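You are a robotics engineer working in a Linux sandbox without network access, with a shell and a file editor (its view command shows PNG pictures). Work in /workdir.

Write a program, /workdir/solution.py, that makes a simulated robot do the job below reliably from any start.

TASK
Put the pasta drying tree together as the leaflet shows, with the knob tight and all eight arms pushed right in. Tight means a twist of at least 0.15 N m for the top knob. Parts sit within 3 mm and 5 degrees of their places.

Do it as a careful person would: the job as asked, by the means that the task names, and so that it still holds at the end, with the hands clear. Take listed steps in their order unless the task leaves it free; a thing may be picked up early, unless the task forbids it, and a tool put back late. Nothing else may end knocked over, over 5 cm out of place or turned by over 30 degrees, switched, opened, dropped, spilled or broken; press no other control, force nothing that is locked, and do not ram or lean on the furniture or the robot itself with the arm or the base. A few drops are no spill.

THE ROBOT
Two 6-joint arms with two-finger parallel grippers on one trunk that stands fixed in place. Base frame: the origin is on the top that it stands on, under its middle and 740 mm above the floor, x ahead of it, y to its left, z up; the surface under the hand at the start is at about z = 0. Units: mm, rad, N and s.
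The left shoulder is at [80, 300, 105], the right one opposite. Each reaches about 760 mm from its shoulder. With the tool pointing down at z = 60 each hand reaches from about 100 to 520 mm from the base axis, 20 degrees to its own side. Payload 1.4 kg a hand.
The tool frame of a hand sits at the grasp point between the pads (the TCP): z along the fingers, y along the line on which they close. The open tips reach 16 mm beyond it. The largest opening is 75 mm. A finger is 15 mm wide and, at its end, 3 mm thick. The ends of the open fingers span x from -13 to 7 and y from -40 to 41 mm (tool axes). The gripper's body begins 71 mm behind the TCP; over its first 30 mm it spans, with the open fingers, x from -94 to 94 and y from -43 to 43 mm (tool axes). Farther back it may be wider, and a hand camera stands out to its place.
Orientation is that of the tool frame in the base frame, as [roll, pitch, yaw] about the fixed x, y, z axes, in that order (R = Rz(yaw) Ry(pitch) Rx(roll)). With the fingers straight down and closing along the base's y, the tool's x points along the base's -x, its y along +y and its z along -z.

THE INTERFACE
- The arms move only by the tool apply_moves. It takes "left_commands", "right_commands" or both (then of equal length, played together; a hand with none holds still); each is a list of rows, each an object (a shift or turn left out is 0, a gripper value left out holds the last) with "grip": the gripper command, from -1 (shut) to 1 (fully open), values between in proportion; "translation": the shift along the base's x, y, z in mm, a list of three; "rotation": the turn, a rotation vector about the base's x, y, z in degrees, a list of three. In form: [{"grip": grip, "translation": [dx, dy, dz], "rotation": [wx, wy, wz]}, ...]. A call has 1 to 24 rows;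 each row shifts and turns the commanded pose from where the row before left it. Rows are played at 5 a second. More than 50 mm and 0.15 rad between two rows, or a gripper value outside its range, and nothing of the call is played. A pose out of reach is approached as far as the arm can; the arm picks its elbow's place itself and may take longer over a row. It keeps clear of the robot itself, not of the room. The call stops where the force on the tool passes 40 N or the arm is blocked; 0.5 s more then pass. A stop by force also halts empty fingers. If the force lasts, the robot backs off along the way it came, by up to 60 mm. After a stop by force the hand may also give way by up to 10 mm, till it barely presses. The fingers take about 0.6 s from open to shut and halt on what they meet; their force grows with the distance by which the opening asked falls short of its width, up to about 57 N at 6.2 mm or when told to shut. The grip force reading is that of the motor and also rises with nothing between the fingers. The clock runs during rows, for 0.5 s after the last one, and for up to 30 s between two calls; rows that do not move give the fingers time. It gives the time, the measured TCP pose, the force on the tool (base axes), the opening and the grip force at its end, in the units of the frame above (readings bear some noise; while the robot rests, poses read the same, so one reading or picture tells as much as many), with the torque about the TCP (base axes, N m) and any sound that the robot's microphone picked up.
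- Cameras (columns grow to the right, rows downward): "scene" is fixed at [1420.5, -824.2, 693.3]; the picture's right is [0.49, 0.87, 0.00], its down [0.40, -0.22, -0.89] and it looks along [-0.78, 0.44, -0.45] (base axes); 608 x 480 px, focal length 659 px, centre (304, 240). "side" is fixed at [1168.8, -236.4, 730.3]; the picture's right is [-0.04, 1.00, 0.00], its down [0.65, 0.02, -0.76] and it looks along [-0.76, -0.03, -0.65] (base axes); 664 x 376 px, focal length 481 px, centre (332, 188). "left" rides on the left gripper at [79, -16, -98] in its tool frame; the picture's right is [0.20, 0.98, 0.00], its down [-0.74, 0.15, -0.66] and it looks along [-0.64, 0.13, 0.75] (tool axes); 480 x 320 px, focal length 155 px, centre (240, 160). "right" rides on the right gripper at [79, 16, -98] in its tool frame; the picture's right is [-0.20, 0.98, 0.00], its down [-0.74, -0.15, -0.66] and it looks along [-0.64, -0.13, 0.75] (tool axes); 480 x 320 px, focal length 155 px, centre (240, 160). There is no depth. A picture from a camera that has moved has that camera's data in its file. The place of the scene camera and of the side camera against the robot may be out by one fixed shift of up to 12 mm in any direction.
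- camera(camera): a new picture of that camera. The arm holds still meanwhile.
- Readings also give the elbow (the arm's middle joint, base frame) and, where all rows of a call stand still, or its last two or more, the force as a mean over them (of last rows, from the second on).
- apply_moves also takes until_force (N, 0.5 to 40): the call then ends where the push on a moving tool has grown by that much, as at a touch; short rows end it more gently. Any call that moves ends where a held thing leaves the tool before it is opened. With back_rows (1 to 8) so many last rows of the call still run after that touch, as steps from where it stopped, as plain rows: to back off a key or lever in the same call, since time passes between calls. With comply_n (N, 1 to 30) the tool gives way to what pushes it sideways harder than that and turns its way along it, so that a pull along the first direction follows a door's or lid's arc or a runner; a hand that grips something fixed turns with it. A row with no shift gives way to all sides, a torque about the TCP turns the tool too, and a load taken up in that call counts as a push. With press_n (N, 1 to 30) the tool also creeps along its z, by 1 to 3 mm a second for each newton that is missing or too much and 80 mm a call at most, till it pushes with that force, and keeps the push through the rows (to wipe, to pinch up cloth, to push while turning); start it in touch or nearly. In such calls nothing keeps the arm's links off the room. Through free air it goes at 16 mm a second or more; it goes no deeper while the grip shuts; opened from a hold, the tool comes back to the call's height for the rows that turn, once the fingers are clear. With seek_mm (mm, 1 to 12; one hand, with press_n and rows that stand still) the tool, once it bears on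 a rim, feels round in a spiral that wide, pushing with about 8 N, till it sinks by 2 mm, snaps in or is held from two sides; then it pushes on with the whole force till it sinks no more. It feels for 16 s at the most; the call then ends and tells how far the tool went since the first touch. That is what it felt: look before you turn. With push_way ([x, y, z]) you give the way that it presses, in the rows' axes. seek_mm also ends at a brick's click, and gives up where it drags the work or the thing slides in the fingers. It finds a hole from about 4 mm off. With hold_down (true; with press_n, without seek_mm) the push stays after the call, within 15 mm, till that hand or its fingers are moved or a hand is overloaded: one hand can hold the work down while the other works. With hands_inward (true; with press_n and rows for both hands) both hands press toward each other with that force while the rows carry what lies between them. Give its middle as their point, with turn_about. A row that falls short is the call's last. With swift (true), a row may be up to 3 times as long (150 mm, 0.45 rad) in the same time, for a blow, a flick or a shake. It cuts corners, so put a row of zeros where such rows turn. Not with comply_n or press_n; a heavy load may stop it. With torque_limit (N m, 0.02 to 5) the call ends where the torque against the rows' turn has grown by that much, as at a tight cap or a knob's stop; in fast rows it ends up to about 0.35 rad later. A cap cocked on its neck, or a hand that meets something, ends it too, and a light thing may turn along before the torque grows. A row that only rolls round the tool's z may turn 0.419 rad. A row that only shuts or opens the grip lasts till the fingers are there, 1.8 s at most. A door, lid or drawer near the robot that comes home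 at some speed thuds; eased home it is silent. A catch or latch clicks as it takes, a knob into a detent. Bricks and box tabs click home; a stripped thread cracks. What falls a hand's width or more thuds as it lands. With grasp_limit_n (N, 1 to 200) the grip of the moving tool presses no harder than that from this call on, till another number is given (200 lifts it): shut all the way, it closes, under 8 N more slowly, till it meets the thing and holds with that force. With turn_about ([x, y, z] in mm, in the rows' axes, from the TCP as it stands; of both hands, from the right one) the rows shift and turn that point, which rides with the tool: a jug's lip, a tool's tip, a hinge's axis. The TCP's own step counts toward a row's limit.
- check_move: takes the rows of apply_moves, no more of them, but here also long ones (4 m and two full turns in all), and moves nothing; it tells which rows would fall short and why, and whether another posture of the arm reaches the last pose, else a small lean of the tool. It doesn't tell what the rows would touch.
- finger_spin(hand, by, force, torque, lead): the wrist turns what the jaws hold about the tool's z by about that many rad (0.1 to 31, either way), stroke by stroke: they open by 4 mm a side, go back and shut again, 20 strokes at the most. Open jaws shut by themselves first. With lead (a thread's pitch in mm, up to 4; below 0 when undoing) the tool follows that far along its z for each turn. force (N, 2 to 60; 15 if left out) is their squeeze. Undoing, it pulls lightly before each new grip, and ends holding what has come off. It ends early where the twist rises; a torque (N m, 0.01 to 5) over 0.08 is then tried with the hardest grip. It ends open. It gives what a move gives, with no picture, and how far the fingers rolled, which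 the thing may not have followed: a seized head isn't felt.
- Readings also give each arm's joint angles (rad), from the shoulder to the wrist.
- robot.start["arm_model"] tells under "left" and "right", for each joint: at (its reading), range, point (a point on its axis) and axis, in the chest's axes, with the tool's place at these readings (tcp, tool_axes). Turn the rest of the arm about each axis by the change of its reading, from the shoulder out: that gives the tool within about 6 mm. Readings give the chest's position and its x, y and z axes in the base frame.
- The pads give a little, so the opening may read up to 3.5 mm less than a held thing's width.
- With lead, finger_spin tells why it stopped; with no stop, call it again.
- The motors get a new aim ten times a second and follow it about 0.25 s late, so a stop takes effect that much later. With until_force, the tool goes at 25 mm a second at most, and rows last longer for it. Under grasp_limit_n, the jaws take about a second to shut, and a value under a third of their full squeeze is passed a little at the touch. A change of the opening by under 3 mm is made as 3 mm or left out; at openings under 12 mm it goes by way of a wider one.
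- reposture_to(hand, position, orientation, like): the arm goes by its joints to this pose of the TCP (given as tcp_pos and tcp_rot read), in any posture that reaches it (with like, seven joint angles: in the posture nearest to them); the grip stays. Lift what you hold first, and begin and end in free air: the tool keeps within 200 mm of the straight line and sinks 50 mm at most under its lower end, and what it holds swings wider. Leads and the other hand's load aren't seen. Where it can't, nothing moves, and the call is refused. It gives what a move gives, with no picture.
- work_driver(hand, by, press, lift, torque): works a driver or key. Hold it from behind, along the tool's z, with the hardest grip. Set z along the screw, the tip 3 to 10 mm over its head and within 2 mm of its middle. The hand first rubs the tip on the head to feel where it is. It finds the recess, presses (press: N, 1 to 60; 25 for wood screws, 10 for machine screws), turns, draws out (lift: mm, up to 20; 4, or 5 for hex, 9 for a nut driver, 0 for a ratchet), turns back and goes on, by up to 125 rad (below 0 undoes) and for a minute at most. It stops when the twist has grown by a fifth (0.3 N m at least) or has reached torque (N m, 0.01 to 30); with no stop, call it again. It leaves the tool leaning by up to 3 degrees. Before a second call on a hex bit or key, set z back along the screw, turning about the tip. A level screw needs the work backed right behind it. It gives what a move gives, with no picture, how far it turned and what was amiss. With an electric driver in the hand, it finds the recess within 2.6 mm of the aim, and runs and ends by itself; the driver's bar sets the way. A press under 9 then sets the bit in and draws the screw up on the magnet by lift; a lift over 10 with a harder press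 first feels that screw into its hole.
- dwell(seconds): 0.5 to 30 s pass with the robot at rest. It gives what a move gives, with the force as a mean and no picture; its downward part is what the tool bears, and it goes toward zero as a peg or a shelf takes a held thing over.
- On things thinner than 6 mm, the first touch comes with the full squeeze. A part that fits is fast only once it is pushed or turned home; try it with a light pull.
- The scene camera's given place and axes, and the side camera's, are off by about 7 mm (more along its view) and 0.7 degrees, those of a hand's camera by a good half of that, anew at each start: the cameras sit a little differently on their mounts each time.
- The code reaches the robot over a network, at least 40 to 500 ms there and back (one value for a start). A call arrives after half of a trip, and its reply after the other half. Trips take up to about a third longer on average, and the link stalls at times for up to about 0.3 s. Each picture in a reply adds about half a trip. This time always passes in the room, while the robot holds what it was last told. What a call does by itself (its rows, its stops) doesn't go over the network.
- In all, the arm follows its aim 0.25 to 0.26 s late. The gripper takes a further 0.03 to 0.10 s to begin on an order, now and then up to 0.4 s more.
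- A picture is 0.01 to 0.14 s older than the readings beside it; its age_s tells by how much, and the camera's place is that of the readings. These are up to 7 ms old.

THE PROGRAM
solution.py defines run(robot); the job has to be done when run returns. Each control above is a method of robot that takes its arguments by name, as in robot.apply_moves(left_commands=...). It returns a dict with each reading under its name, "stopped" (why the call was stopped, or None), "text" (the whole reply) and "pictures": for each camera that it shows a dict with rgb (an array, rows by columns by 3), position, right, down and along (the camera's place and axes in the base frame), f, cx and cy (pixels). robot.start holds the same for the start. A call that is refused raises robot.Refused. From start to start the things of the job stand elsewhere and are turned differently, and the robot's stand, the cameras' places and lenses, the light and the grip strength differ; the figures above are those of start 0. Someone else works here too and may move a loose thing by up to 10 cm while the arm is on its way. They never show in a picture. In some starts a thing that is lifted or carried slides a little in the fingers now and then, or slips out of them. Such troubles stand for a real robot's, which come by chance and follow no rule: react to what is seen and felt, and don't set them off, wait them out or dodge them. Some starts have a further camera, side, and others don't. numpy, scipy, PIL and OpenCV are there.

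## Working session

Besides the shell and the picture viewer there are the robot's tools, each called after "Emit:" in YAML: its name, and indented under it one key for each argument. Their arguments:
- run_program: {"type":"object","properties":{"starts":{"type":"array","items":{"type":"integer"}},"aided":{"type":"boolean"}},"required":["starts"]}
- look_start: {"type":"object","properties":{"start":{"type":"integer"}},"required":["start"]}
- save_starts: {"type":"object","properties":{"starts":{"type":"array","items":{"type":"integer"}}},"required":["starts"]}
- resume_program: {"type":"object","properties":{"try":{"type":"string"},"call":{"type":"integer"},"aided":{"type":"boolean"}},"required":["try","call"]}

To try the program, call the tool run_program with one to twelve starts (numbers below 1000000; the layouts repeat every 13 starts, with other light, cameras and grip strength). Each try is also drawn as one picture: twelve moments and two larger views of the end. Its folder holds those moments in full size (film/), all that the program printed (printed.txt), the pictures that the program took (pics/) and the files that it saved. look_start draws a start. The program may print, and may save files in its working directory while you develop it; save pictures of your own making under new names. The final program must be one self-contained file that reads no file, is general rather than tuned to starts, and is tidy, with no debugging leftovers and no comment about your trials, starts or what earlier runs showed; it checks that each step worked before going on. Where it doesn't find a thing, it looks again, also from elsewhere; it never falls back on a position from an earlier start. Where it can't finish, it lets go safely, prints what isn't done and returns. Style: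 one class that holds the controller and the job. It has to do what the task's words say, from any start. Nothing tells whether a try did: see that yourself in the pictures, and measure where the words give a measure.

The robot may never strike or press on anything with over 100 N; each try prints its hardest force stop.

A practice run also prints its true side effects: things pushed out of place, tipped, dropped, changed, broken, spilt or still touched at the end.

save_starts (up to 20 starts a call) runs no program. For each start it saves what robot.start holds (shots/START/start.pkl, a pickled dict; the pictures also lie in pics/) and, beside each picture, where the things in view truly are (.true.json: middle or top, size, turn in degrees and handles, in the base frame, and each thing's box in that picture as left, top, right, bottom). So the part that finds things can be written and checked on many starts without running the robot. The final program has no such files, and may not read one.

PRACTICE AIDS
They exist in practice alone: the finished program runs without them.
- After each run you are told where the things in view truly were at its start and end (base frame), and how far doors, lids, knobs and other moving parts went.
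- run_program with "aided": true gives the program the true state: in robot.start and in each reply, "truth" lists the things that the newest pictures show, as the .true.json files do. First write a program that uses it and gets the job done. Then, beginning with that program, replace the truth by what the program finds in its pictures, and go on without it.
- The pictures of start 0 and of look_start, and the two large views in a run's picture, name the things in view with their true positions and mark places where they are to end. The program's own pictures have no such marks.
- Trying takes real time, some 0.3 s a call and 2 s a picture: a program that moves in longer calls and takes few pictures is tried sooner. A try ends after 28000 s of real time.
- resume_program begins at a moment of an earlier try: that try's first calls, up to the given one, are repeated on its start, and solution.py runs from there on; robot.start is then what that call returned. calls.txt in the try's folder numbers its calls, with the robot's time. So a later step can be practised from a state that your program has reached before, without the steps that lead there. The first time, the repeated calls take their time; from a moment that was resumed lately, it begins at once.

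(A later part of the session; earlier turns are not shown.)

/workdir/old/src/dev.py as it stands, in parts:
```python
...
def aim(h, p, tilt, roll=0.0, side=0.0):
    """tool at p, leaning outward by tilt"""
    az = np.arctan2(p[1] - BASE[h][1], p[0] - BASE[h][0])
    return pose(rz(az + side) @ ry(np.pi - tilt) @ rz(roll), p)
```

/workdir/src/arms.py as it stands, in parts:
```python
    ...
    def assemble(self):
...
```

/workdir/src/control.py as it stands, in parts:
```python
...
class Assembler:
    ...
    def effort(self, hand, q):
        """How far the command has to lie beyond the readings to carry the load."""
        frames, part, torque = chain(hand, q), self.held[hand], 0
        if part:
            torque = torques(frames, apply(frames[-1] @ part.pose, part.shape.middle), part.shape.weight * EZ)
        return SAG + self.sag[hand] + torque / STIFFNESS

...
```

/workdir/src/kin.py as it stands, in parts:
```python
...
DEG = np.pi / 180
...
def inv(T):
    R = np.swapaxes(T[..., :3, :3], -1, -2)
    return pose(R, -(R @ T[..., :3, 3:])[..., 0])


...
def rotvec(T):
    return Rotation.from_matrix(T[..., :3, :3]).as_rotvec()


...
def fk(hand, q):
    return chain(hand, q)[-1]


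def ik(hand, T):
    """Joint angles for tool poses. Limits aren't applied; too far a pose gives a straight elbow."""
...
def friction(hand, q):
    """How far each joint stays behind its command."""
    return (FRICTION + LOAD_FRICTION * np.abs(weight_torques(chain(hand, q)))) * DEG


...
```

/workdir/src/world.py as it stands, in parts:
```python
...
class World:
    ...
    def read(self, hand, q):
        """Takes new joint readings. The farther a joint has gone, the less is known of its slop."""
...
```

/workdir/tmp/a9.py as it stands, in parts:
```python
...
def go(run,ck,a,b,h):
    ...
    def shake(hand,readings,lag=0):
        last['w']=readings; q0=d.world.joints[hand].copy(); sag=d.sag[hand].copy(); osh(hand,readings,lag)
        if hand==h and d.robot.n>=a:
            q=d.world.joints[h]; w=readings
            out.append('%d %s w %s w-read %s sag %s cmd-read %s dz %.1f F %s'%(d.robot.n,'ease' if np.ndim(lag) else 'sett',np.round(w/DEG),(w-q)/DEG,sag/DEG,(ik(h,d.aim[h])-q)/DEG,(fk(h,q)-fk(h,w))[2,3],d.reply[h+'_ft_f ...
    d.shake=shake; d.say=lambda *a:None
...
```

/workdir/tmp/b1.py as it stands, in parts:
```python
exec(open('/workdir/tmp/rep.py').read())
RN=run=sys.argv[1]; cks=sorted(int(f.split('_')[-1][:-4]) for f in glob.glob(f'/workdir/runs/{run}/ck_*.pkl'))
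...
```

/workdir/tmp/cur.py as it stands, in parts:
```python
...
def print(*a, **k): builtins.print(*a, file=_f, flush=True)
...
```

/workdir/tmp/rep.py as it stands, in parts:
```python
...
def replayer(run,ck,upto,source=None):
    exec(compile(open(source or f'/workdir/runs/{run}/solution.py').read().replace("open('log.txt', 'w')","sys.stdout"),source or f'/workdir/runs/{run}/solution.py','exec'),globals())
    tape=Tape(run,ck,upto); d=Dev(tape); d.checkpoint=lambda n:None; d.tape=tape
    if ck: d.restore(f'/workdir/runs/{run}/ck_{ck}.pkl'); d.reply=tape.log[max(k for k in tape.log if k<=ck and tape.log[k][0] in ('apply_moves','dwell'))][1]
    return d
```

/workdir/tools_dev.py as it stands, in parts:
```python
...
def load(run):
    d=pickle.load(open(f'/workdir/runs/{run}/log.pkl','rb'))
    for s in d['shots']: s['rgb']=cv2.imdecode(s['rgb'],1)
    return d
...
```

```bash
cd /workdir && cat src/kin.py | sed -n 1,400p | grep -n "def \|SAG\|STIFF" ; grep -n "SAG\b" -A3 src/kin.py | head -40; cat > tmp/a1.py <<'E'
exec(open('/workdir/tmp/rep.py').read())
d=replayer('039_start33',501,512)
np.set_printoptions(precision=2,suppress=True,linewidth=200)
oc=d.call
def call(name,**kw):
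    r=oc(name,**kw)
    return r
os_=d.send
def send(hand,rows,aim,**o):
    r=os_(hand,rows,aim,**o)
    q=d.world.joints[hand]
    print(d.tape.n,'cmd-read',(ik(hand,d.aim[hand])-q)/DEG,'effort',d.effort(hand,q)/DEG,'fr',friction(hand,q)/DEG,'sag',d.sag[hand]/DEG)
    return r
d.send=send
sh=d.shake
def shake(hand,readings,lag=0):
    sh(hand,readings,lag); print('  shake wanted-got',(readings-d.world.joints[hand])/DEG)
d.shake=shake
try: d.assemble()
except Stop as e: print(e)
E
./py tmp/a1.py 2>&1 | cut -c1-260
```

```text
28:def dot(a, b):
32:def norm(v):
36:def unit(v):
41:def wrap(a, period=2 * np.pi):
45:def pose(R=np.eye(3), p=(0, 0, 0)):
52:def shift(x=0.0, y=0.0, z=0.0):
56:def plane_turn(i, j, angle):
63:def rx(angle):
67:def ry(angle):
71:def rz(angle):
75:def inv(T):
80:def apply(T, points):
84:def rotvec(T):
88:def twist(x):
93:def untwist(T):
97:def adjoint(T):
105:def sigmas(shifts, degrees):
109:def scatter(sigma, frame=np.eye(4)):
115:def moved(T, by):
120:def blend(A, B, share):
125:def gap(A, B):
131:def grid(*values):
136:def circle(n):
149:STIFFNESS = 1000 * np.array([80, 80, 80, 10, 10, 10.0])
151:SAG = np.array([0, 0, -0.3, 0.15, 0, 0]) * DEG
156:def chain(hand, q, links=LINKS):
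167:def fk(hand, q):
171:def ik(hand, T):
188:def leeway(q):
193:def screws(frames):
199:def torques(frames, point, force, joints=6):
204:def weight_torques(frames):
208:def friction(hand, q):
213:def read_pose(reply, hand):
239:def carry(T, balls):
244:def hand_balls(hand, opening):
249:def arm_balls(frames, carried):
255:def to_segment(points, a, b):
263:def distances(a, b):
268:def box_corners(boxes):
272:def to_boxes(points, boxes):
151:SAG = np.array([0, 0, -0.3, 0.15, 0, 0]) * DEG
152-MASSES = ((1, 1.4, (0, 0, 132)), (2, 1.0, (-30, 0, 122)), (3, 0.45, (0, 0, 37)), (4, 0.4, (0, 0, 0)),
153-          (5, 0.7, (9, 0, 71)))
154-
[501 #0 t=0] STEP fit the dark hub 1
[501 #0 t=0] FETCH dark hub direct 11.1 right detour inf None
[501 #0 t=0] TAKE right dark hub [-28.87  -0.89  26.03  -6.6  131.88   2.94] [-18.88  55.32  56.64  20.01  -3.48  -3.12]
502 cmd-read [-1.4   0.14 -2.73  2.09 -1.52 -1.74] effort [-1.1   0.93 -2.14  1.35 -0.99 -1.07] fr [0.32 0.84 1.08 1.03 0.69 0.55] sag [-1.1   0.93 -1.84  1.2  -0.99 -1.07]
503 cmd-read [-0.58  2.26 -3.5   0.42  0.46  0.39] effort [-0.29  0.24 -0.78  0.47 -0.26 -0.28] fr [0.32 1.34 1.11 1.04 0.66 0.55] sag [-0.29  0.24 -0.48  0.32 -0.26 -0.28]
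[504 #1 t=927] hover [-1.32 -2.34  1.67  0.04 -0.03  0.05] [0.77 0.41 0.34 0.22 0.17 0.7 ]
505 cmd-read [-0.44  2.57 -3.9   2.62  0.13  0.06] effort [-0.29  0.24 -0.78  0.47 -0.26 -0.28] fr [0.32 1.4  1.11 1.04 0.66 0.55] sag [-0.29  0.24 -0.48  0.32 -0.26 -0.28]
506 cmd-read [-0.03  3.35 -5.39  3.34 -0.75 -0.36] effort [-0.26  1.18 -1.78  1.47 -0.55 -0.48] fr [0.32 1.44 1.11 1.03 0.66 0.55] sag [-0.26  1.18 -1.48  1.32 -0.55 -0.48]
[507 #2 t=932] at grasp [-10.3    1.78   0.5   -0.09  -0.66  -0.04]
508 cmd-read [-0.18  1.61 -3.7   2.12 -0.33 -0.51] effort [-0.26  1.18 -1.78  1.47 -0.55 -0.48] fr [0.32 1.44 1.11 1.03 0.66 0.55] sag [-0.26  1.18 -1.48  1.32 -0.55 -0.48]
  shake wanted-got [ 0.08  0.43 -1.92  0.65  0.23 -0.02]
509 cmd-read [-0.21  1.55 -3.56  1.98 -0.46 -0.52] effort [-0.21  1.44 -2.38  1.86 -0.42 -0.5 ] fr [0.32 1.44 1.11 1.03 0.66 0.55] sag [-0.21  1.44 -2.08  1.71 -0.42 -0.5 ]
510 cmd-read [-0.22 -0.15 -3.02  2.69 -0.47 -0.59] effort [-0.21  1.21 -2.54  1.37 -0.45 -0.49] fr [0.32 1.4  1.11 1.02 0.66 0.55] sag [-0.21  1.44 -2.08  1.71 -0.42 -0.5 ]
[511 #3 t=941] lifted 58.5 [-9.72  0.01 -1.38 -0.14 -1.94  0.41] [0.8  0.52 0.83 0.34 1.52 0.53]
512 cmd-read [ 0.4  -0.61  0.19  0.21 -0.53  0.82] effort [ 0.    0.   -0.3   0.15  0.    0.  ] fr [0.32 0.76 1.01 1.05 0.65 0.55] sag [0. 0. 0. 0. 0. 0.]
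(513, 'apply_moves', 'apply_moves')
```

```bash
cd /workdir && grep -n "^  | " runs/039_start33/log.txt | cut -c1-330 | head -20; cat src/dev.py; cat > tmp/a2.py <<'E'
exec(open('/workdir/tmp/rep.py').read())
np.set_printoptions(precision=1,suppress=True,linewidth=200)
RUN,ck,upto=sys.argv[1],int(sys.argv[2]),int(sys.argv[3])
d=replayer(RUN,ck,upto)
d.say=lambda *a: None
sh=d.shake
def shake(hand,readings,lag=0):
    sh(hand,readings,lag)
    q=d.world.joints[hand]; s=d.sag[hand].copy(); d.sag[hand]=np.zeros(6); e=d.effort(hand,q); d.sag[hand]=s
    D=d.aim[hand]@inv(fk(hand,q+e)); 
    print(d.tape.n,hand,'aim-(read+effort0)',d.aim[hand][:3,3]-fk(hand,q+e)[:3,3],rotvec(D)/DEG,'q',q/DEG)
d.shake=shake
try: d.assemble()
except Stop as e: print(e)
E
./py tmp/a2.py 039_start33 92 501 2>&1 | grep right | awk 'NR%6==1' | cut -c1-200
```

```text
150:  | 513 apply_moves stopped in row 7 (right hand): the held thing left the tool; the commanded pose is now the measured one ['stopped in row 7 (right hand): the held thing left the tool; the commanded pose is now the measured one']
213:  | 693 apply_moves None ['left hand out of reach, approached as far as the arm can: row 15 (row 15: joint 4 at its end (1 is at the shoulder); short by 11.0 mm and 0.017 rad)']


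import builtins, pickle, time, os, sys, traceback, copy
_f = open('log.txt', 'w')
np.set_printoptions(precision=2, suppress=True, linewidth=200, legacy='1.25')
def print(*a, **k): builtins.print(*a, file=_f, flush=True)
U = np.array([1, 1, 1, 57.3, 57.3, 57.3])
NAMES={'lower cross foot':'lower foot','upper cross foot':'upper foot','pasta tree post':'post','pale hub':'pale hub','dark hub':'dark hub','spacer collar':'collar','top knob':'knob','drying arm':'dowel'}

class Spy:
    """logs all calls"""
    def __init__(self, robot):
        self.robot = robot; self.start = robot.start; self.log = []; self.shots = []; self.plays = []; self.n = 0; self.truth = robot.start.get('truth'); self.owner = None; self.Refused = robot.Refused; self.t = 0; self.wall = 0
    def __getattr__(self, name):
        if name.startswith('__'): raise AttributeError(name)
        def f(**kw):
            t0 = time.time(); r = getattr(self.robot, name)(**kw); self.n += 1; self.wall += time.time() - t0
            if r.get('truth'): self.truth = r['truth']
            self.t = r.get('time', self.t)
            self.log.append((self.n, name, {k: v for k, v in r.items() if k not in ('pictures', 'text')}))
            extra = [l for l in r['text'].split('\n') if l and not l.startswith(('left_', 'right_', 'time', 'chest', 'taken', 'every row')) and 'joints allow' not in l]
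            if r.get('stopped') or (extra and name != 'camera'): print('  |', self.n, name, r.get('stopped'), extra)
            if name == 'camera':
                w = self.owner.world; p = r['pictures'][kw['camera']]
                self.shots.append(dict(p, rgb=cv2.imencode('.jpg', np.asarray(p['rgb'])[..., ::-1], [1, 93])[1], cam=kw['camera'], n=self.n, joints=dict(w.joints), opening=dict(w.opening), truth=r.get('truth')))
            return r
        return f

class DevPickler(pickle.Pickler):
    def persistent_id(self, o):
        if isinstance(o, type) and globals().get(o.__name__) is o and o.__name__ in ('Shape', 'Body', 'World', 'Room', 'Picture', 'Spy', 'Dev'): return o.__name__
    def reducer_override(self, o):
        if type(o).__name__ in ('Shape', 'Body', 'World', 'Room', 'Picture'): return object.__new__, (type(o),), o.__dict__
        return NotImplemented
class DevUnpickler(pickle.Unpickler):
    def persistent_load(self, n): return globals()[n]

class Dev(Assembler):
    def __init__(self, robot):
        spy = Spy(robot); super().__init__(spy); spy.owner = self; self.t0 = time.time(); self.c0 = time.process_time()
    def say(self, *a):
        print('[%d #%d t=%.0f]' % (self.robot.n, len(self.robot.shots), self.robot.t), *a)
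        if a[0] == 'STEP' and self.explored: self.checkpoint(self.robot.n)
    def noted(self, c, s):
        W = self.world; shot = self.robot.shots[-1]
        shot['camera'] = W.place(W.cameras[c]); shot['parts'] = [(p.name, W.place(p), p in s, W.fits.get(p)) for p in W.parts]
        for e in W.events: self.say('   event', c, *e)
        return s
    def look(self, *cameras):
        return set().union(*[self.noted(c, Assembler.look(self, c)) for c in cameras])
    def chart(self, c):
        return self.noted(c, super().chart(c))
    def checkpoint(self, tag):
        state = {k: v for k, v in self.__dict__.items() if k not in ('robot', 'reply', 't0', 'c0')}
        R = self.room; keep = R.views, R.space; R.dev = None; R.views, R.space = [(*v[:4], cv2.imencode('.png', v[4])[1]) for v in R.views], None
        G = {p.shape: p.shape.grasps for p in self.world.bodies if p.shape}
        for s in G: s.grasps = None
        with open(f'ck_{tag}.pkl', 'wb') as f: DevPickler(f).dump((state, self.robot.n))
        R.views, R.space = keep
        for s in G: s.grasps = G[s]
    def restore(self, path):
        fresh = self.world; state, n = DevUnpickler(open(path, 'rb')).load(); self.__dict__.update(state); self.robot.n = n
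        for a, b in zip(self.world.bodies, fresh.bodies): a.shape = b.shape
        self.room.set_heights(self.room.heights); self.room.views = [(*v[:4], cv2.imdecode(v[4], 0)) for v in self.room.views]
    def save(self):
        self.say('END wall %.0f robot %.0f cpu %.0f' % (time.time() - self.t0, self.robot.wall, time.process_time() - self.c0))
        pickle.dump({'log': self.robot.log, 'shots': self.robot.shots, 'start': self.robot.start}, open('log.pkl', 'wb'))
    def true(self, name):
        return [(t['centre'], t['yaw'], t.get('tilt')) for t in self.robot.truth or () if NAMES.get(t['name']) == name]
    def truth_in(self, hub, socket):
        h = [t for t in self.robot.truth or () if NAMES.get(t['name']) == hub.name]
        if not h: return ''
        c = np.array(h[0]['centre']); e = (self.world.place(hub) @ socket @ shift(z=70))[:3, 3]
        t = min((t for t in self.robot.truth if t['name'] == 'drying arm'), key=lambda t: norm(np.array(t['centre']) - e), default=None)
        return t and 'TRUE %.1f tilt %s' % (114 - norm(np.array(t['centre']) - c), t['tilt'])

RESUME = None
def run(robot):
    d = Dev(robot)
    try:
        if RESUME: d.restore(RESUME)
        d.assemble()
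    except Exception:
        print(traceback.format_exc())
    finally:
        d.save()
115 right aim-(read+effort0) [ 0.67 -1.13  1.81] [-0.05 -0.49  0.06] q [  53.8    14.85  102.18   53.4    52.39 -101.17]
131 right aim-(read+effort0) [ 2.01 -0.81  0.5 ] [ 0.24 -0.12 -0.02] q [  53.32   13.57  103.53   52.     52.21 -103.06]
151 right aim-(read+effort0) [ 1.23 -1.71  4.49] [ 0.1  -0.51  0.07] q [  53.21   14.5   103.1    52.27   52.55 -102.32]
169 right aim-(read+effort0) [1.16 0.08 0.39] [ 0.11 -0.07  0.08] q [  53.5    13.99  102.83   53.22   52.98 -101.88]
185 right aim-(read+effort0) [ 0.54 -2.65  2.21] [-0.2  -0.4   0.14] q [  53.56   14.76  102.     53.37   52.64 -101.9 ]
207 right aim-(read+effort0) [ 1.68 -3.27  2.95] [-0.02 -0.14  0.03] q [  53.24   14.68  102.79   52.25   53.12 -102.25]
229 right aim-(read+effort0) [ 0.85 -3.45 -2.88] [-0.46  0.53  0.28] q [  53.52   14.86  103.75   50.87   53.45 -101.72]
249 right aim-(read+effort0) [ 2.09 -3.8   4.04] [ 0.13 -0.43  0.07] q [  53.48   15.09  101.96   53.4    52.97 -101.97]
289 right aim-(read+effort0) [ 2.01 -5.53  5.31] [-0.52 -0.75  0.11] q [  53.4    15.88  101.32   53.81   53.28 -100.72]
307 right aim-(read+effort0) [ 1.06 -5.48  3.  ] [-0.13 -0.01  0.28] q [  53.47   15.9   101.02   54.49   53.62 -100.19]
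325 right aim-(read+effort0) [ 0.62 -5.35 -8.38] [-0.93  1.6   0.42] q [  53.54   15.84  103.28   50.8    54.66 -100.18]
345 right aim-(read+effort0) [ 2.06 -5.69  3.63] [-0.18 -0.42  0.23] q [ 53.69  16.31 100.71  55.2   53.7  -99.48]
367 right aim-(read+effort0) [ 2.16 -5.38 -8.79] [-0.69  1.27  0.02] q [  53.43   16.19  102.89   51.34   54.88 -100.06]
389 right aim-(read+effort0) [ 2.55 -4.57  0.65] [-0.25 -0.19  0.03] q [ 53.73  16.36 102.45  53.21  54.32 -99.65]
423 right aim-(read+effort0) [ 3.72 -4.4   4.17] [-0.02 -0.63  0.53] q [ 15.33   5.68  63.22  70.87 -34.9  -29.32]
438 right aim-(read+effort0) [ 3.19 -3.6   4.29] [ 0.14 -0.98  0.39] q [ 15.93   2.46  73.1   64.35 -33.41 -27.91]
473 right aim-(read+effort0) [ 2.98 -3.97  3.24] [-0.26 -0.24  0.2 ] q [ 23.22   2.68  70.23  60.17 -18.48 -11.19]
489 right aim-(read+effort0) [ 4.14 -4.14  4.29] [ 0.06 -0.53  0.33] q [ 22.64   2.58  72.17  59.2  -19.07 -11.89]
```

```bash
cd /workdir && sed -n 112,118p runs/039_start33/calls.txt | cut -c1-400; ./st 039_start33 'fit the post 1' | cut -c1-200 | head -120
```

```text
112 203.0 s check_move
113 204.5 s apply_moves
114 204.6 s check_move
115 209.8 s apply_moves
116 209.8 s check_move
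117 215.0 s apply_moves
118 215.1 s check_move
[92 #33] STEP fit the post 1
[92 #33] FETCH post direct 4.3 right detour inf None
[92 #33] TAKE right post [ 0. 6.55 134.59 94.16 -94.16 49.02] [ -9.78 19.77 107.46 36.75 -31.51 -62.05]
[96 #34] hover [ 0.05 0.14 0. -0.02 -0.01 0.03] [0.45 0.56 0.52 0.1 0.19 0.16]
[99 #35] at grasp [ 0.59 2.46 0.23 -0.48 0.23 -0.19]
[102 #36] lifted 27.6 [-0.84 0.15 -0.94 -0.56 0.03 0.11] [0.57 0.72 0.71 0.21 0.23 0.26]
[111 #39] event left nudged lower foot (0.29, 399) (0.79, 359) [ 0.08 -5.09 0. 0. -0. -0.1 ]
[111 #39] event left nudged post (0.09, 256) (0.88, 182) [-0.38 -5.41 -0.76 0.46 0.13 -0.82]
[111 #39] event left nudged pale hub (0.42, 304) (0.86, 302) [ 4.78 1.79 -0.09 -0.02 0.01 -0.61]
[111 #39] MATE post ['right', 'left'] [ 2.38 0.6 34.81] [ 54.2 17.85 106.08 46.63 54.62 -101.53]
[121 #41] centred 2.5
[129 #43] centred 1.5
[135 #45] centred 2.4
[137 #45] eased 22 (0, 0) [-0.69 -2.51 28.06] [0.1, 1.8, 0.6]
[139 #45] eased 16 (0, 0) [-3.3 -3.68 28.03] [0.3, 1.6, 2.4]
[141 #47] looked [-1.59 -5.75 28.4 ]
[149 #49] centred 2.1
[157 #51] centred 0.7
[159 #51] eased 22 (0, 0) [-1.39 -3.27 28.5 ] [-0.1, -0.3, -0.2]
[161 #51] eased 16 (0, 0) [-3.44 -4.87 28.51] [1.0, 2.4, 1.4]
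[163 #53] looked [-3.35 -6.7 28.55]
[173 #55] centred 2.4
[181 #57] centred 3.6
[189 #59] centred 2.2
[191 #59] eased 23 (1, 0) [-1.03 -2.15 28.66] [0.4, 0.8, 0.3]
[193 #59] eased 17 (1, 0) [-3.01 -3.09 28.43] [1.0, 2.0, 1.5]
[195 #61] looked [-2.23 -4.85 28.72]
[201 #63] centred 1.9
[205 #65] centred 1.2
[209 #67] centred 1.7
[211 #67] eased 23 (-1, 0) [-2.26 -1.7 28.67] [0.1, 2.7, 2.1]
[213 #67] eased 17 (-1, 0) [-2.89 -2.61 28.41] [-1.4, 1.7, 2.7]
[215 #69] looked [-2.32 -4.38 28.68]
[221 #71] centred 1.5
[227 #73] centred 0.8
[229 #73] eased 23 (0, 1) [-1.66 -2.06 28.55] [0.1, 2.1, 1.3]
[231 #73] eased 17 (0, 1) [-3.63 -4.19 28.43] [-0.7, -1.0, 1.0]
[233 #75] looked [-2.64 -6.27 28.81]
[241 #77] centred 1.9
[247 #79] centred 1.7
[251 #81] centred 1.6
[253 #81] eased 23 (0, -1) [ 0.02 -4.5 28.64] [0.5, 2.1, 0.4]
[255 #81] eased 17 (0, -1) [-3.45 -6.22 28.42] [1.1, 2.1, 2.1]
[257 #83] looked [-2.39 -8.09 28.89]
[260 #83] FAILURE the post doesn't go in
```

```bash
cd /workdir && cat > tmp/a3.py <<'E'
exec(open('/workdir/tmp/rep.py').read())
np.set_printoptions(precision=1,suppress=True,linewidth=200)
RUN,ck,upto=sys.argv[1],int(sys.argv[2]),int(sys.argv[3])
d=replayer(RUN,ck,upto)
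d.say=lambda *a: None
sh=d.shake; out=[]
def shake(hand,readings,lag=0):
    sh(hand,readings,lag)
    q=d.world.joints[hand]; s=d.sag[hand].copy(); d.sag[hand]=np.zeros(6); e=d.effort(hand,q); d.sag[hand]=s
    D=d.aim[hand]@inv(fk(hand,q+e)); 
    out.append((d.tape.n,hand,np.ndim(lag)>0,d.aim[hand][:3,3]-fk(hand,q+e)[:3,3],rotvec(D)/DEG,q/DEG,(readings-q)/DEG))
d.shake=shake
try: d.assemble()
except Stop as e: print(e)
pickle.dump((out,d.tape.args),open(f'/workdir/tmp/drift_{RUN}.pkl','wb'))
E
./py tmp/a3.py 039_start33 32 512 2>&1 | tail -1; cat > tmp/a4.py <<'E'
import pickle,sys,numpy as np
np.set_printoptions(precision=1,suppress=True,linewidth=200)
out,args=pickle.load(open(f'/workdir/tmp/drift_{sys.argv[1]}.pkl','rb')); H=sys.argv[2]
acc={k:np.zeros(3) for k in (0,1,2)}; cum={}
for n in sorted(args):
    a=args[n]
    if H+'_commands' in a and ('cm' not in a):
        pass
L=pickle.load(open(f'/workdir/runs/{sys.argv[1]}/log.pkl','rb'))['log']; names={n:name for n,name,r in L}
for n in sorted(args):
    a=args[n]
    if names.get(n)=='apply_moves' and H+'_commands' in a:
        t=np.array([r.get('translation',[0,0,0]) for r in a[H+'_commands']])
        for k in acc: acc[k]=acc[k]+(t-t.round(k)).sum(0)
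    cum[n]=dict(acc)
k=0
for n,h,ease,dp,dr,q,miss in out:
    if h==H and not ease:
        k+=1
        if k%int(sys.argv[3])==0: print(n,dp,dr,'| r0',cum[n][0],'r1',cum[n][1],'r2',cum[n][2],'miss',miss.round(2))
E
./py tmp/a4.py 039_start33 right 4
```

```text
(513, 'apply_moves', 'apply_moves')
76 [ 1.1 -0.1  1.8] [ 0.1 -0.5  0.2] | r0 [ 2.3 -2.2  3.3] r1 [-0.1  0.   0. ] r2 [-0. -0. -0.] miss [-0.   0.1 -0.1  0.   0.  -0. ]
123 [ 1.3 -1.8  1.3] [-0.1 -0.2  0. ] | r0 [ 4.3 -2.4 10. ] r1 [-0.4 -0.5  0.1] r2 [-0.1  0.  -0. ] miss [-0.1 -0.1  0.3 -0.2 -0.4 -0.2]
133 [ 1.3 -1.7  1. ] [ 0.2 -0.1  0.1] | r0 [ 5.3 -3.4  9. ] r1 [ 0.2 -0.6  0.3] r2 [-0.  0. -0.] miss [-0.  -0.3  0.3 -0.2 -0.  -0.2]
153 [ 0.6 -2.6  2.8] [-0.1 -0.4 -0.1] | r0 [ 5.4 -3.3 13.8] r1 [-0.1 -1.   0.4] r2 [-0.1  0.  -0. ] miss [0.1 0.1 0.1 0.2 0.1 0.3]
171 [ 0.2 -2.2  1. ] [ 0.1 -0.1  0.1] | r0 [ 3.9 -1.3 17.7] r1 [-0.2 -1.4  0.6] r2 [-0.1  0.  -0. ] miss [-0.1 -0.4  0.5 -0.3 -0.  -0.2]
183 [ 1.4 -0.6  2.9] [ 0.  -0.4  0.2] | r0 [ 4.4 -0.8 20.9] r1 [-0.  -1.6  0.8] r2 [-0.1  0.1  0. ] miss [ 0.1  0.4 -0.5 -0.1  0.1  0. ]
203 [ 1.6 -3.2  2. ] [ 0.2 -0.3  0.1] | r0 [ 3.6 -0.7 26.4] r1 [ 0.7 -2.2  0.8] r2 [-0.1  0.  -0. ] miss [-0.1 -0.1 -0.1 -0.  -0.2 -0.1]
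225 [ 2.1 -2.8  2.5] [ 0.  -0.4  0.2] | r0 [ 3.9  0.6 33.2] r1 [ 0.6 -2.6  1.4] r2 [-0.1  0.1 -0. ] miss [-0.1  0.1  0.1 -0.4  0.  -0.4]
245 [ 1.8 -3.4  3.2] [ 0.  -0.2  0.3] | r0 [ 4.2  0.9 39. ] r1 [ 0.9 -3.3  1.4] r2 [-0.1  0.1 -0.1] miss [-0.   0.1 -0.2  0.2 -0.  -0. ]
285 [ 2.8 -4.1  5.5] [-0.4 -0.9  0.2] | r0 [ 8.9 -1.6 41.9] r1 [ 0.7 -3.7  2. ] r2 [-0.1  0.1 -0.1] miss [-0.2 -0.1 -0.  -0.4  0.3 -0.5]
305 [ 0.9 -4.8  3.2] [ 0.1 -0.2  0.3] | r0 [ 7.1 -0.3 41.3] r1 [ 0.5 -4.6  1.7] r2 [-0.1  0.  -0.1] miss [ 0.1  0.  -0.1 -0.1 -0.2  0.2]
317 [ 1.5 -5.7  3. ] [-0.1 -0.4  0.3] | r0 [ 7.4  0.7 41.2] r1 [ 0.8 -4.8  1.8] r2 [-0.   0.1 -0.1] miss [-0.1  0.1  0.3 -0.5  0.1 -0.3]
337 [ 1.5 -6.   3.8] [-0.2 -0.1  0.2] | r0 [ 7.7 -0.7 41.4] r1 [ 1.3 -4.7  1.5] r2 [-0.   0.1 -0.1] miss [-0.1 -0.  -0.2  0.3  0.   0.1]
357 [ 2.1 -5.5  3.2] [-0.1 -0.1  0.1] | r0 [ 7.6 -1.3 42.7] r1 [ 1.3 -4.3  1.8] r2 [-0.1  0.1 -0.1] miss [-0.   0.1 -0.3  0.3 -0.2  0.1]
381 [ 2.3 -4.2  3.8] [-0.1 -0.3  0.2] | r0 [ 7.7 -1.8 47.5] r1 [ 2.  -4.3  2.2] r2 [-0.1  0.  -0.1] miss [ 0.1  0.1 -0.  -0.1  0.1  0.1]
422 [ 2.  -3.9  3.4] [-0.  -0.5  0.4] | r0 [10.9 -4.7 61.6] r1 [ 2.  -3.8  3.2] r2 [-0.1  0.  -0.1] miss [-0.3  0.3 -1.1  0.6 -0.4 -0.6]
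458 [ 3.6 -4.1  2.5] [ 0.2 -0.3  0.1] | r0 [ 23.5 -11.6  53.2] r1 [ 2.2 -3.4  2.9] r2 [-0.1  0.  -0. ] miss [-0.2 -1.2  0.   1.4  0.1 -1.3]
481 [ 3.5 -4.5  1.7] [-0.   0.1  0.3] | r0 [ 19.5 -11.6  52.6] r1 [ 2.5 -4.   2.8] r2 [-0.1  0.   0. ] miss [-0.2  0.1  0.  -0.1 -0.2 -0. ]
```

```bash
cd /workdir; (./py tmp/a3.py 039_start28 32 2000 2>&1 | tail -1) & cat > tmp/a5.py <<'E'
import pickle,sys,numpy as np
from scipy.spatial.transform import Rotation as Ro
np.set_printoptions(precision=2,suppress=True,linewidth=200)
out,args=pickle.load(open(f'/workdir/tmp/drift_{sys.argv[1]}.pkl','rb'))
L=pickle.load(open(f'/workdir/runs/{sys.argv[1]}/log.pkl','rb'))['log']; names={n:name for n,name,r in L}
for H in ('left','right'):
    steps={'deg.1':.1,'deg.01':.01,'rad.001':np.degrees(.001),'rad.0001':np.degrees(.0001),'none':1e-9}
    A=Ro.identity(); B={k:Ro.identity() for k in steps}; cum={}; P=np.zeros(3); cp={}
    for n in sorted(args):
        a=args[n]
        if names.get(n)=='apply_moves' and H+'_commands' in a:
            for r in a[H+'_commands']:
                w=np.array(r.get('rotation',[0,0,0.])); A=Ro.from_rotvec(w,degrees=True)*A
                t=np.array(r.get('translation',[0,0,0.])); P=P+t-t.round(1)
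                for k,s in steps.items(): B[k]=Ro.from_rotvec((w/s).round()*s,degrees=True)*B[k]
        cum[n]={k:(A*B[k].inv()).as_rotvec(degrees=True) for k in steps}; cp[n]=P
    S=[(n,dp,dr) for n,h,ease,dp,dr,q,miss in out if h==H and not ease]
    if not S: continue
    dr=np.array([s[2] for s in S]); dp=np.array([s[1] for s in S]); e=dp-np.array([cp[s[0]] for s in S])
    print(H,len(S),'pos mad raw',np.median(np.abs(dp-np.median(dp,0)),0),'rounded',np.median(np.abs(e-np.median(e,0)),0),'median',np.median(e,0),'end',P)
    for k in steps:
        e=dr-np.array([cum[s[0]][k] for s in S]); print('  ',k,'mad',np.median(np.abs(e-np.median(e,0)),0),'median',np.median(e,0),'end',cum[max(cum)][k])
E
./py tmp/a5.py 039_start33; wait; ./py tmp/a5.py 039_start28
```

```text
right 75 pos mad raw [0.53 1.37 0.84] rounded [0.47 0.38 0.68] median [ 0.85 -0.71  1.35] end [ 2.81 -3.78  2.72]
   deg.1 mad [0.2  0.54 0.24] median [-1.14  0.44 -0.07] end [ 1.79  2.07 -1.41]
   deg.01 mad [0.09 0.13 0.08] median [ 0.1  -0.38  0.07] end [-0.03  0.21  0.21]
   rad.001 mad [0.51 0.46 0.13] median [-1.69 -0.68 -0.26] end [ 1.03 -1.5  -2.71]
   rad.0001 mad [0.11 0.16 0.08] median [-0.06 -0.33  0.14] end [0.08 0.05 0.06]
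   none mad [0.11 0.16 0.1 ] median [-0.04 -0.3   0.19] end [-0.  0. -0.]
left 56 pos mad raw [0.76 0.44 1.01] rounded [0.57 0.4  1.01] median [0.07 0.43 2.05] end [-0.95 -1.84 -0.92]
   deg.1 mad [0.82 0.56 1.42] median [-1.   -0.47 -1.32] end [-1.8   4.83 -0.24]
   deg.01 mad [0.17 0.1  0.13] median [-0.28 -0.14  0.12] end [0.04 0.13 0.13]
   rad.001 mad [0.2  0.27 0.45] median [ 0.34 -0.17  0.64] end [ 0.16 -0.37  0.28]
   rad.0001 mad [0.18 0.13 0.14] median [-0.39 -0.25  0.16] end [ 0.   -0.02 -0.13]
   none mad [0.16 0.11 0.14] median [-0.3  -0.22  0.15] end [ 0. -0.  0.]
right 42 pos mad raw [0.77 0.63 0.75] rounded [0.43 0.4  0.59] median [-0.75  0.33  0.32] end [-1.42  0.9  -0.32]
   deg.1 mad [0.84 0.6  0.67] median [ 1.27  0.79 -1.07] end [-3.93 -0.6   1.74]
   deg.01 mad [0.08 0.11 0.06] median [-0.01 -0.25  0.02] end [ 0.07 -0.21  0.15]
   rad.001 mad [1.3  0.71 1.35] median [-0.58 -0.63  1.29] end [ 0.51 -2.18 -2.59]
   rad.0001 mad [0.1  0.2  0.11] median [ 0.02 -0.3   0.06] end [ 0.13  0.06 -0.25]
   none mad [0.08 0.17 0.06] median [ 0.05 -0.24 -0.  ] end [0. 0. 0.]
```

```bash
cd /workdir && (./py tmp/a3.py 039_start27 32 2000 2>&1 | tail -1; ./py tmp/a3.py 039_start31 32 2000 2>&1 | tail -1) > tmp/bg.txt 2>&1 &
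cd /workdir && C=3 K=1.2 ./py tmp/sh.py 039_start33 50 51 52 53 72 73; ./st 039_start33 'fit the post 2' | cut -c1-200 | head -70
```

```text
50 right call 156 lower foot(np.float64(0.85), 157) upper foot(np.float64(0.93), 49) post(np.float64(0.87), 647) pale hub(np.float64(0.89), 50)
51 left call 157 lower foot(np.float64(0.83), 308) upper foot(np.float64(0.92), 647) post(np.float64(0.9), 205) pale hub(np.float64(0.92), 282) dark hub(np.float64(0.24), 51)
52 right call 162 lower foot(np.float64(0.71), 161) upper foot(np.float64(0.92), 68) post(np.float64(0.86), 646) pale hub(np.float64(0.97), 62)
53 left call 163 lower foot(np.float64(0.89), 304) upper foot(np.float64(0.94), 585) post(np.float64(0.91), 184) pale hub(np.float64(0.93), 280) dark hub(np.float64(0.28), 46)
72 right call 226 lower foot(np.float64(0.88), 144) upper foot(np.float64(0.87), 44) post(np.float64(0.88), 632) pale hub(np.float64(0.77), 44)
73 left call 227 lower foot(np.float64(0.84), 333) upper foot(np.float64(0.88), 645) post(np.float64(0.9), 197) pale hub(np.float64(0.91), 284) dark hub(np.float64(0.29), 46)
[260 #83] STEP fit the post 2
[277 #90] MATE post ['right', 'left'] [ 5.46 -3.5 33.98] [ 53.97 18.82 105.23 47.58 55.17 -101. ]
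[287 #92] centred 4.1
[293 #94] centred 1.1
[295 #94] eased 22 (0, 0) [-3.05 -2.99 29.06] [1.3, 4.5, 0.8]
[297 #94] eased 16 (0, 0) [-4.97 -4.53 29.02] [0.4, 2.4, 2.9]
[299 #96] looked [-4.23 -5.93 28.99]
[309 #98] centred 1.8
[313 #100] centred 1.9
[321 #102] centred 2.5
[323 #102] eased 23 (0, 0) [-0.21 -2.48 29.09] [0.3, -0.8, 0.7]
[325 #102] eased 17 (0, 0) [-3.76 -3.87 29.02] [0.3, 1.2, 2.4]
[327 #104] looked [-2.73 -5.53 28.96]
[335 #106] centred 2.2
[341 #108] centred 2.5
[347 #110] centred 1.3
[349 #110] eased 23 (1, 0) [-0.8 -2. 28.84] [0.1, -2.1, -1.5]
[351 #110] eased 17 (1, 0) [-1.52 -2.24 28.71] [-0.9, 1.0, 2.7]
[353 #112] looked [-0.43 -3.93 28.79]
[359 #114] centred 1.5
[363 #116] centred 0.8
[365 #116] eased 23 (-1, 0) [-1.07 -0.74 29.01] [0.2, 0.4, 1.9]
[367 #116] eased 17 (-1, 0) [-3.38 -3. 28.9 ] [-0.4, -1.7, 1.6]
[369 #118] looked [-3.33 -4.24 28.84]
[375 #120] centred 1.2
[379 #122] centred 1.6
[387 #124] centred 1.9
[389 #124] eased 23 (0, 1) [ 0.06 1.58 27.04] [1.0, 0.7, -0.5]
[391 #124] eased 17 (0, 1) [-0.05 2.3 19.41] [0.1, -0.2, -0.7]
[393 #124] eased -1 (0, 1) [0.19 1.85 3.09] [0.0, 1.8, -0.2]
[395 #124] eased -8 (0, 1) [-1.6 2.12 0.77] [-1.0, -0.3, 1.5]
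[397 #126] looked [-0.14 0.28 0.84]
[401 #128] SEATED post 0 [ 0.06 0.03 0.5 -0.82 -0.13 0.25] []
```

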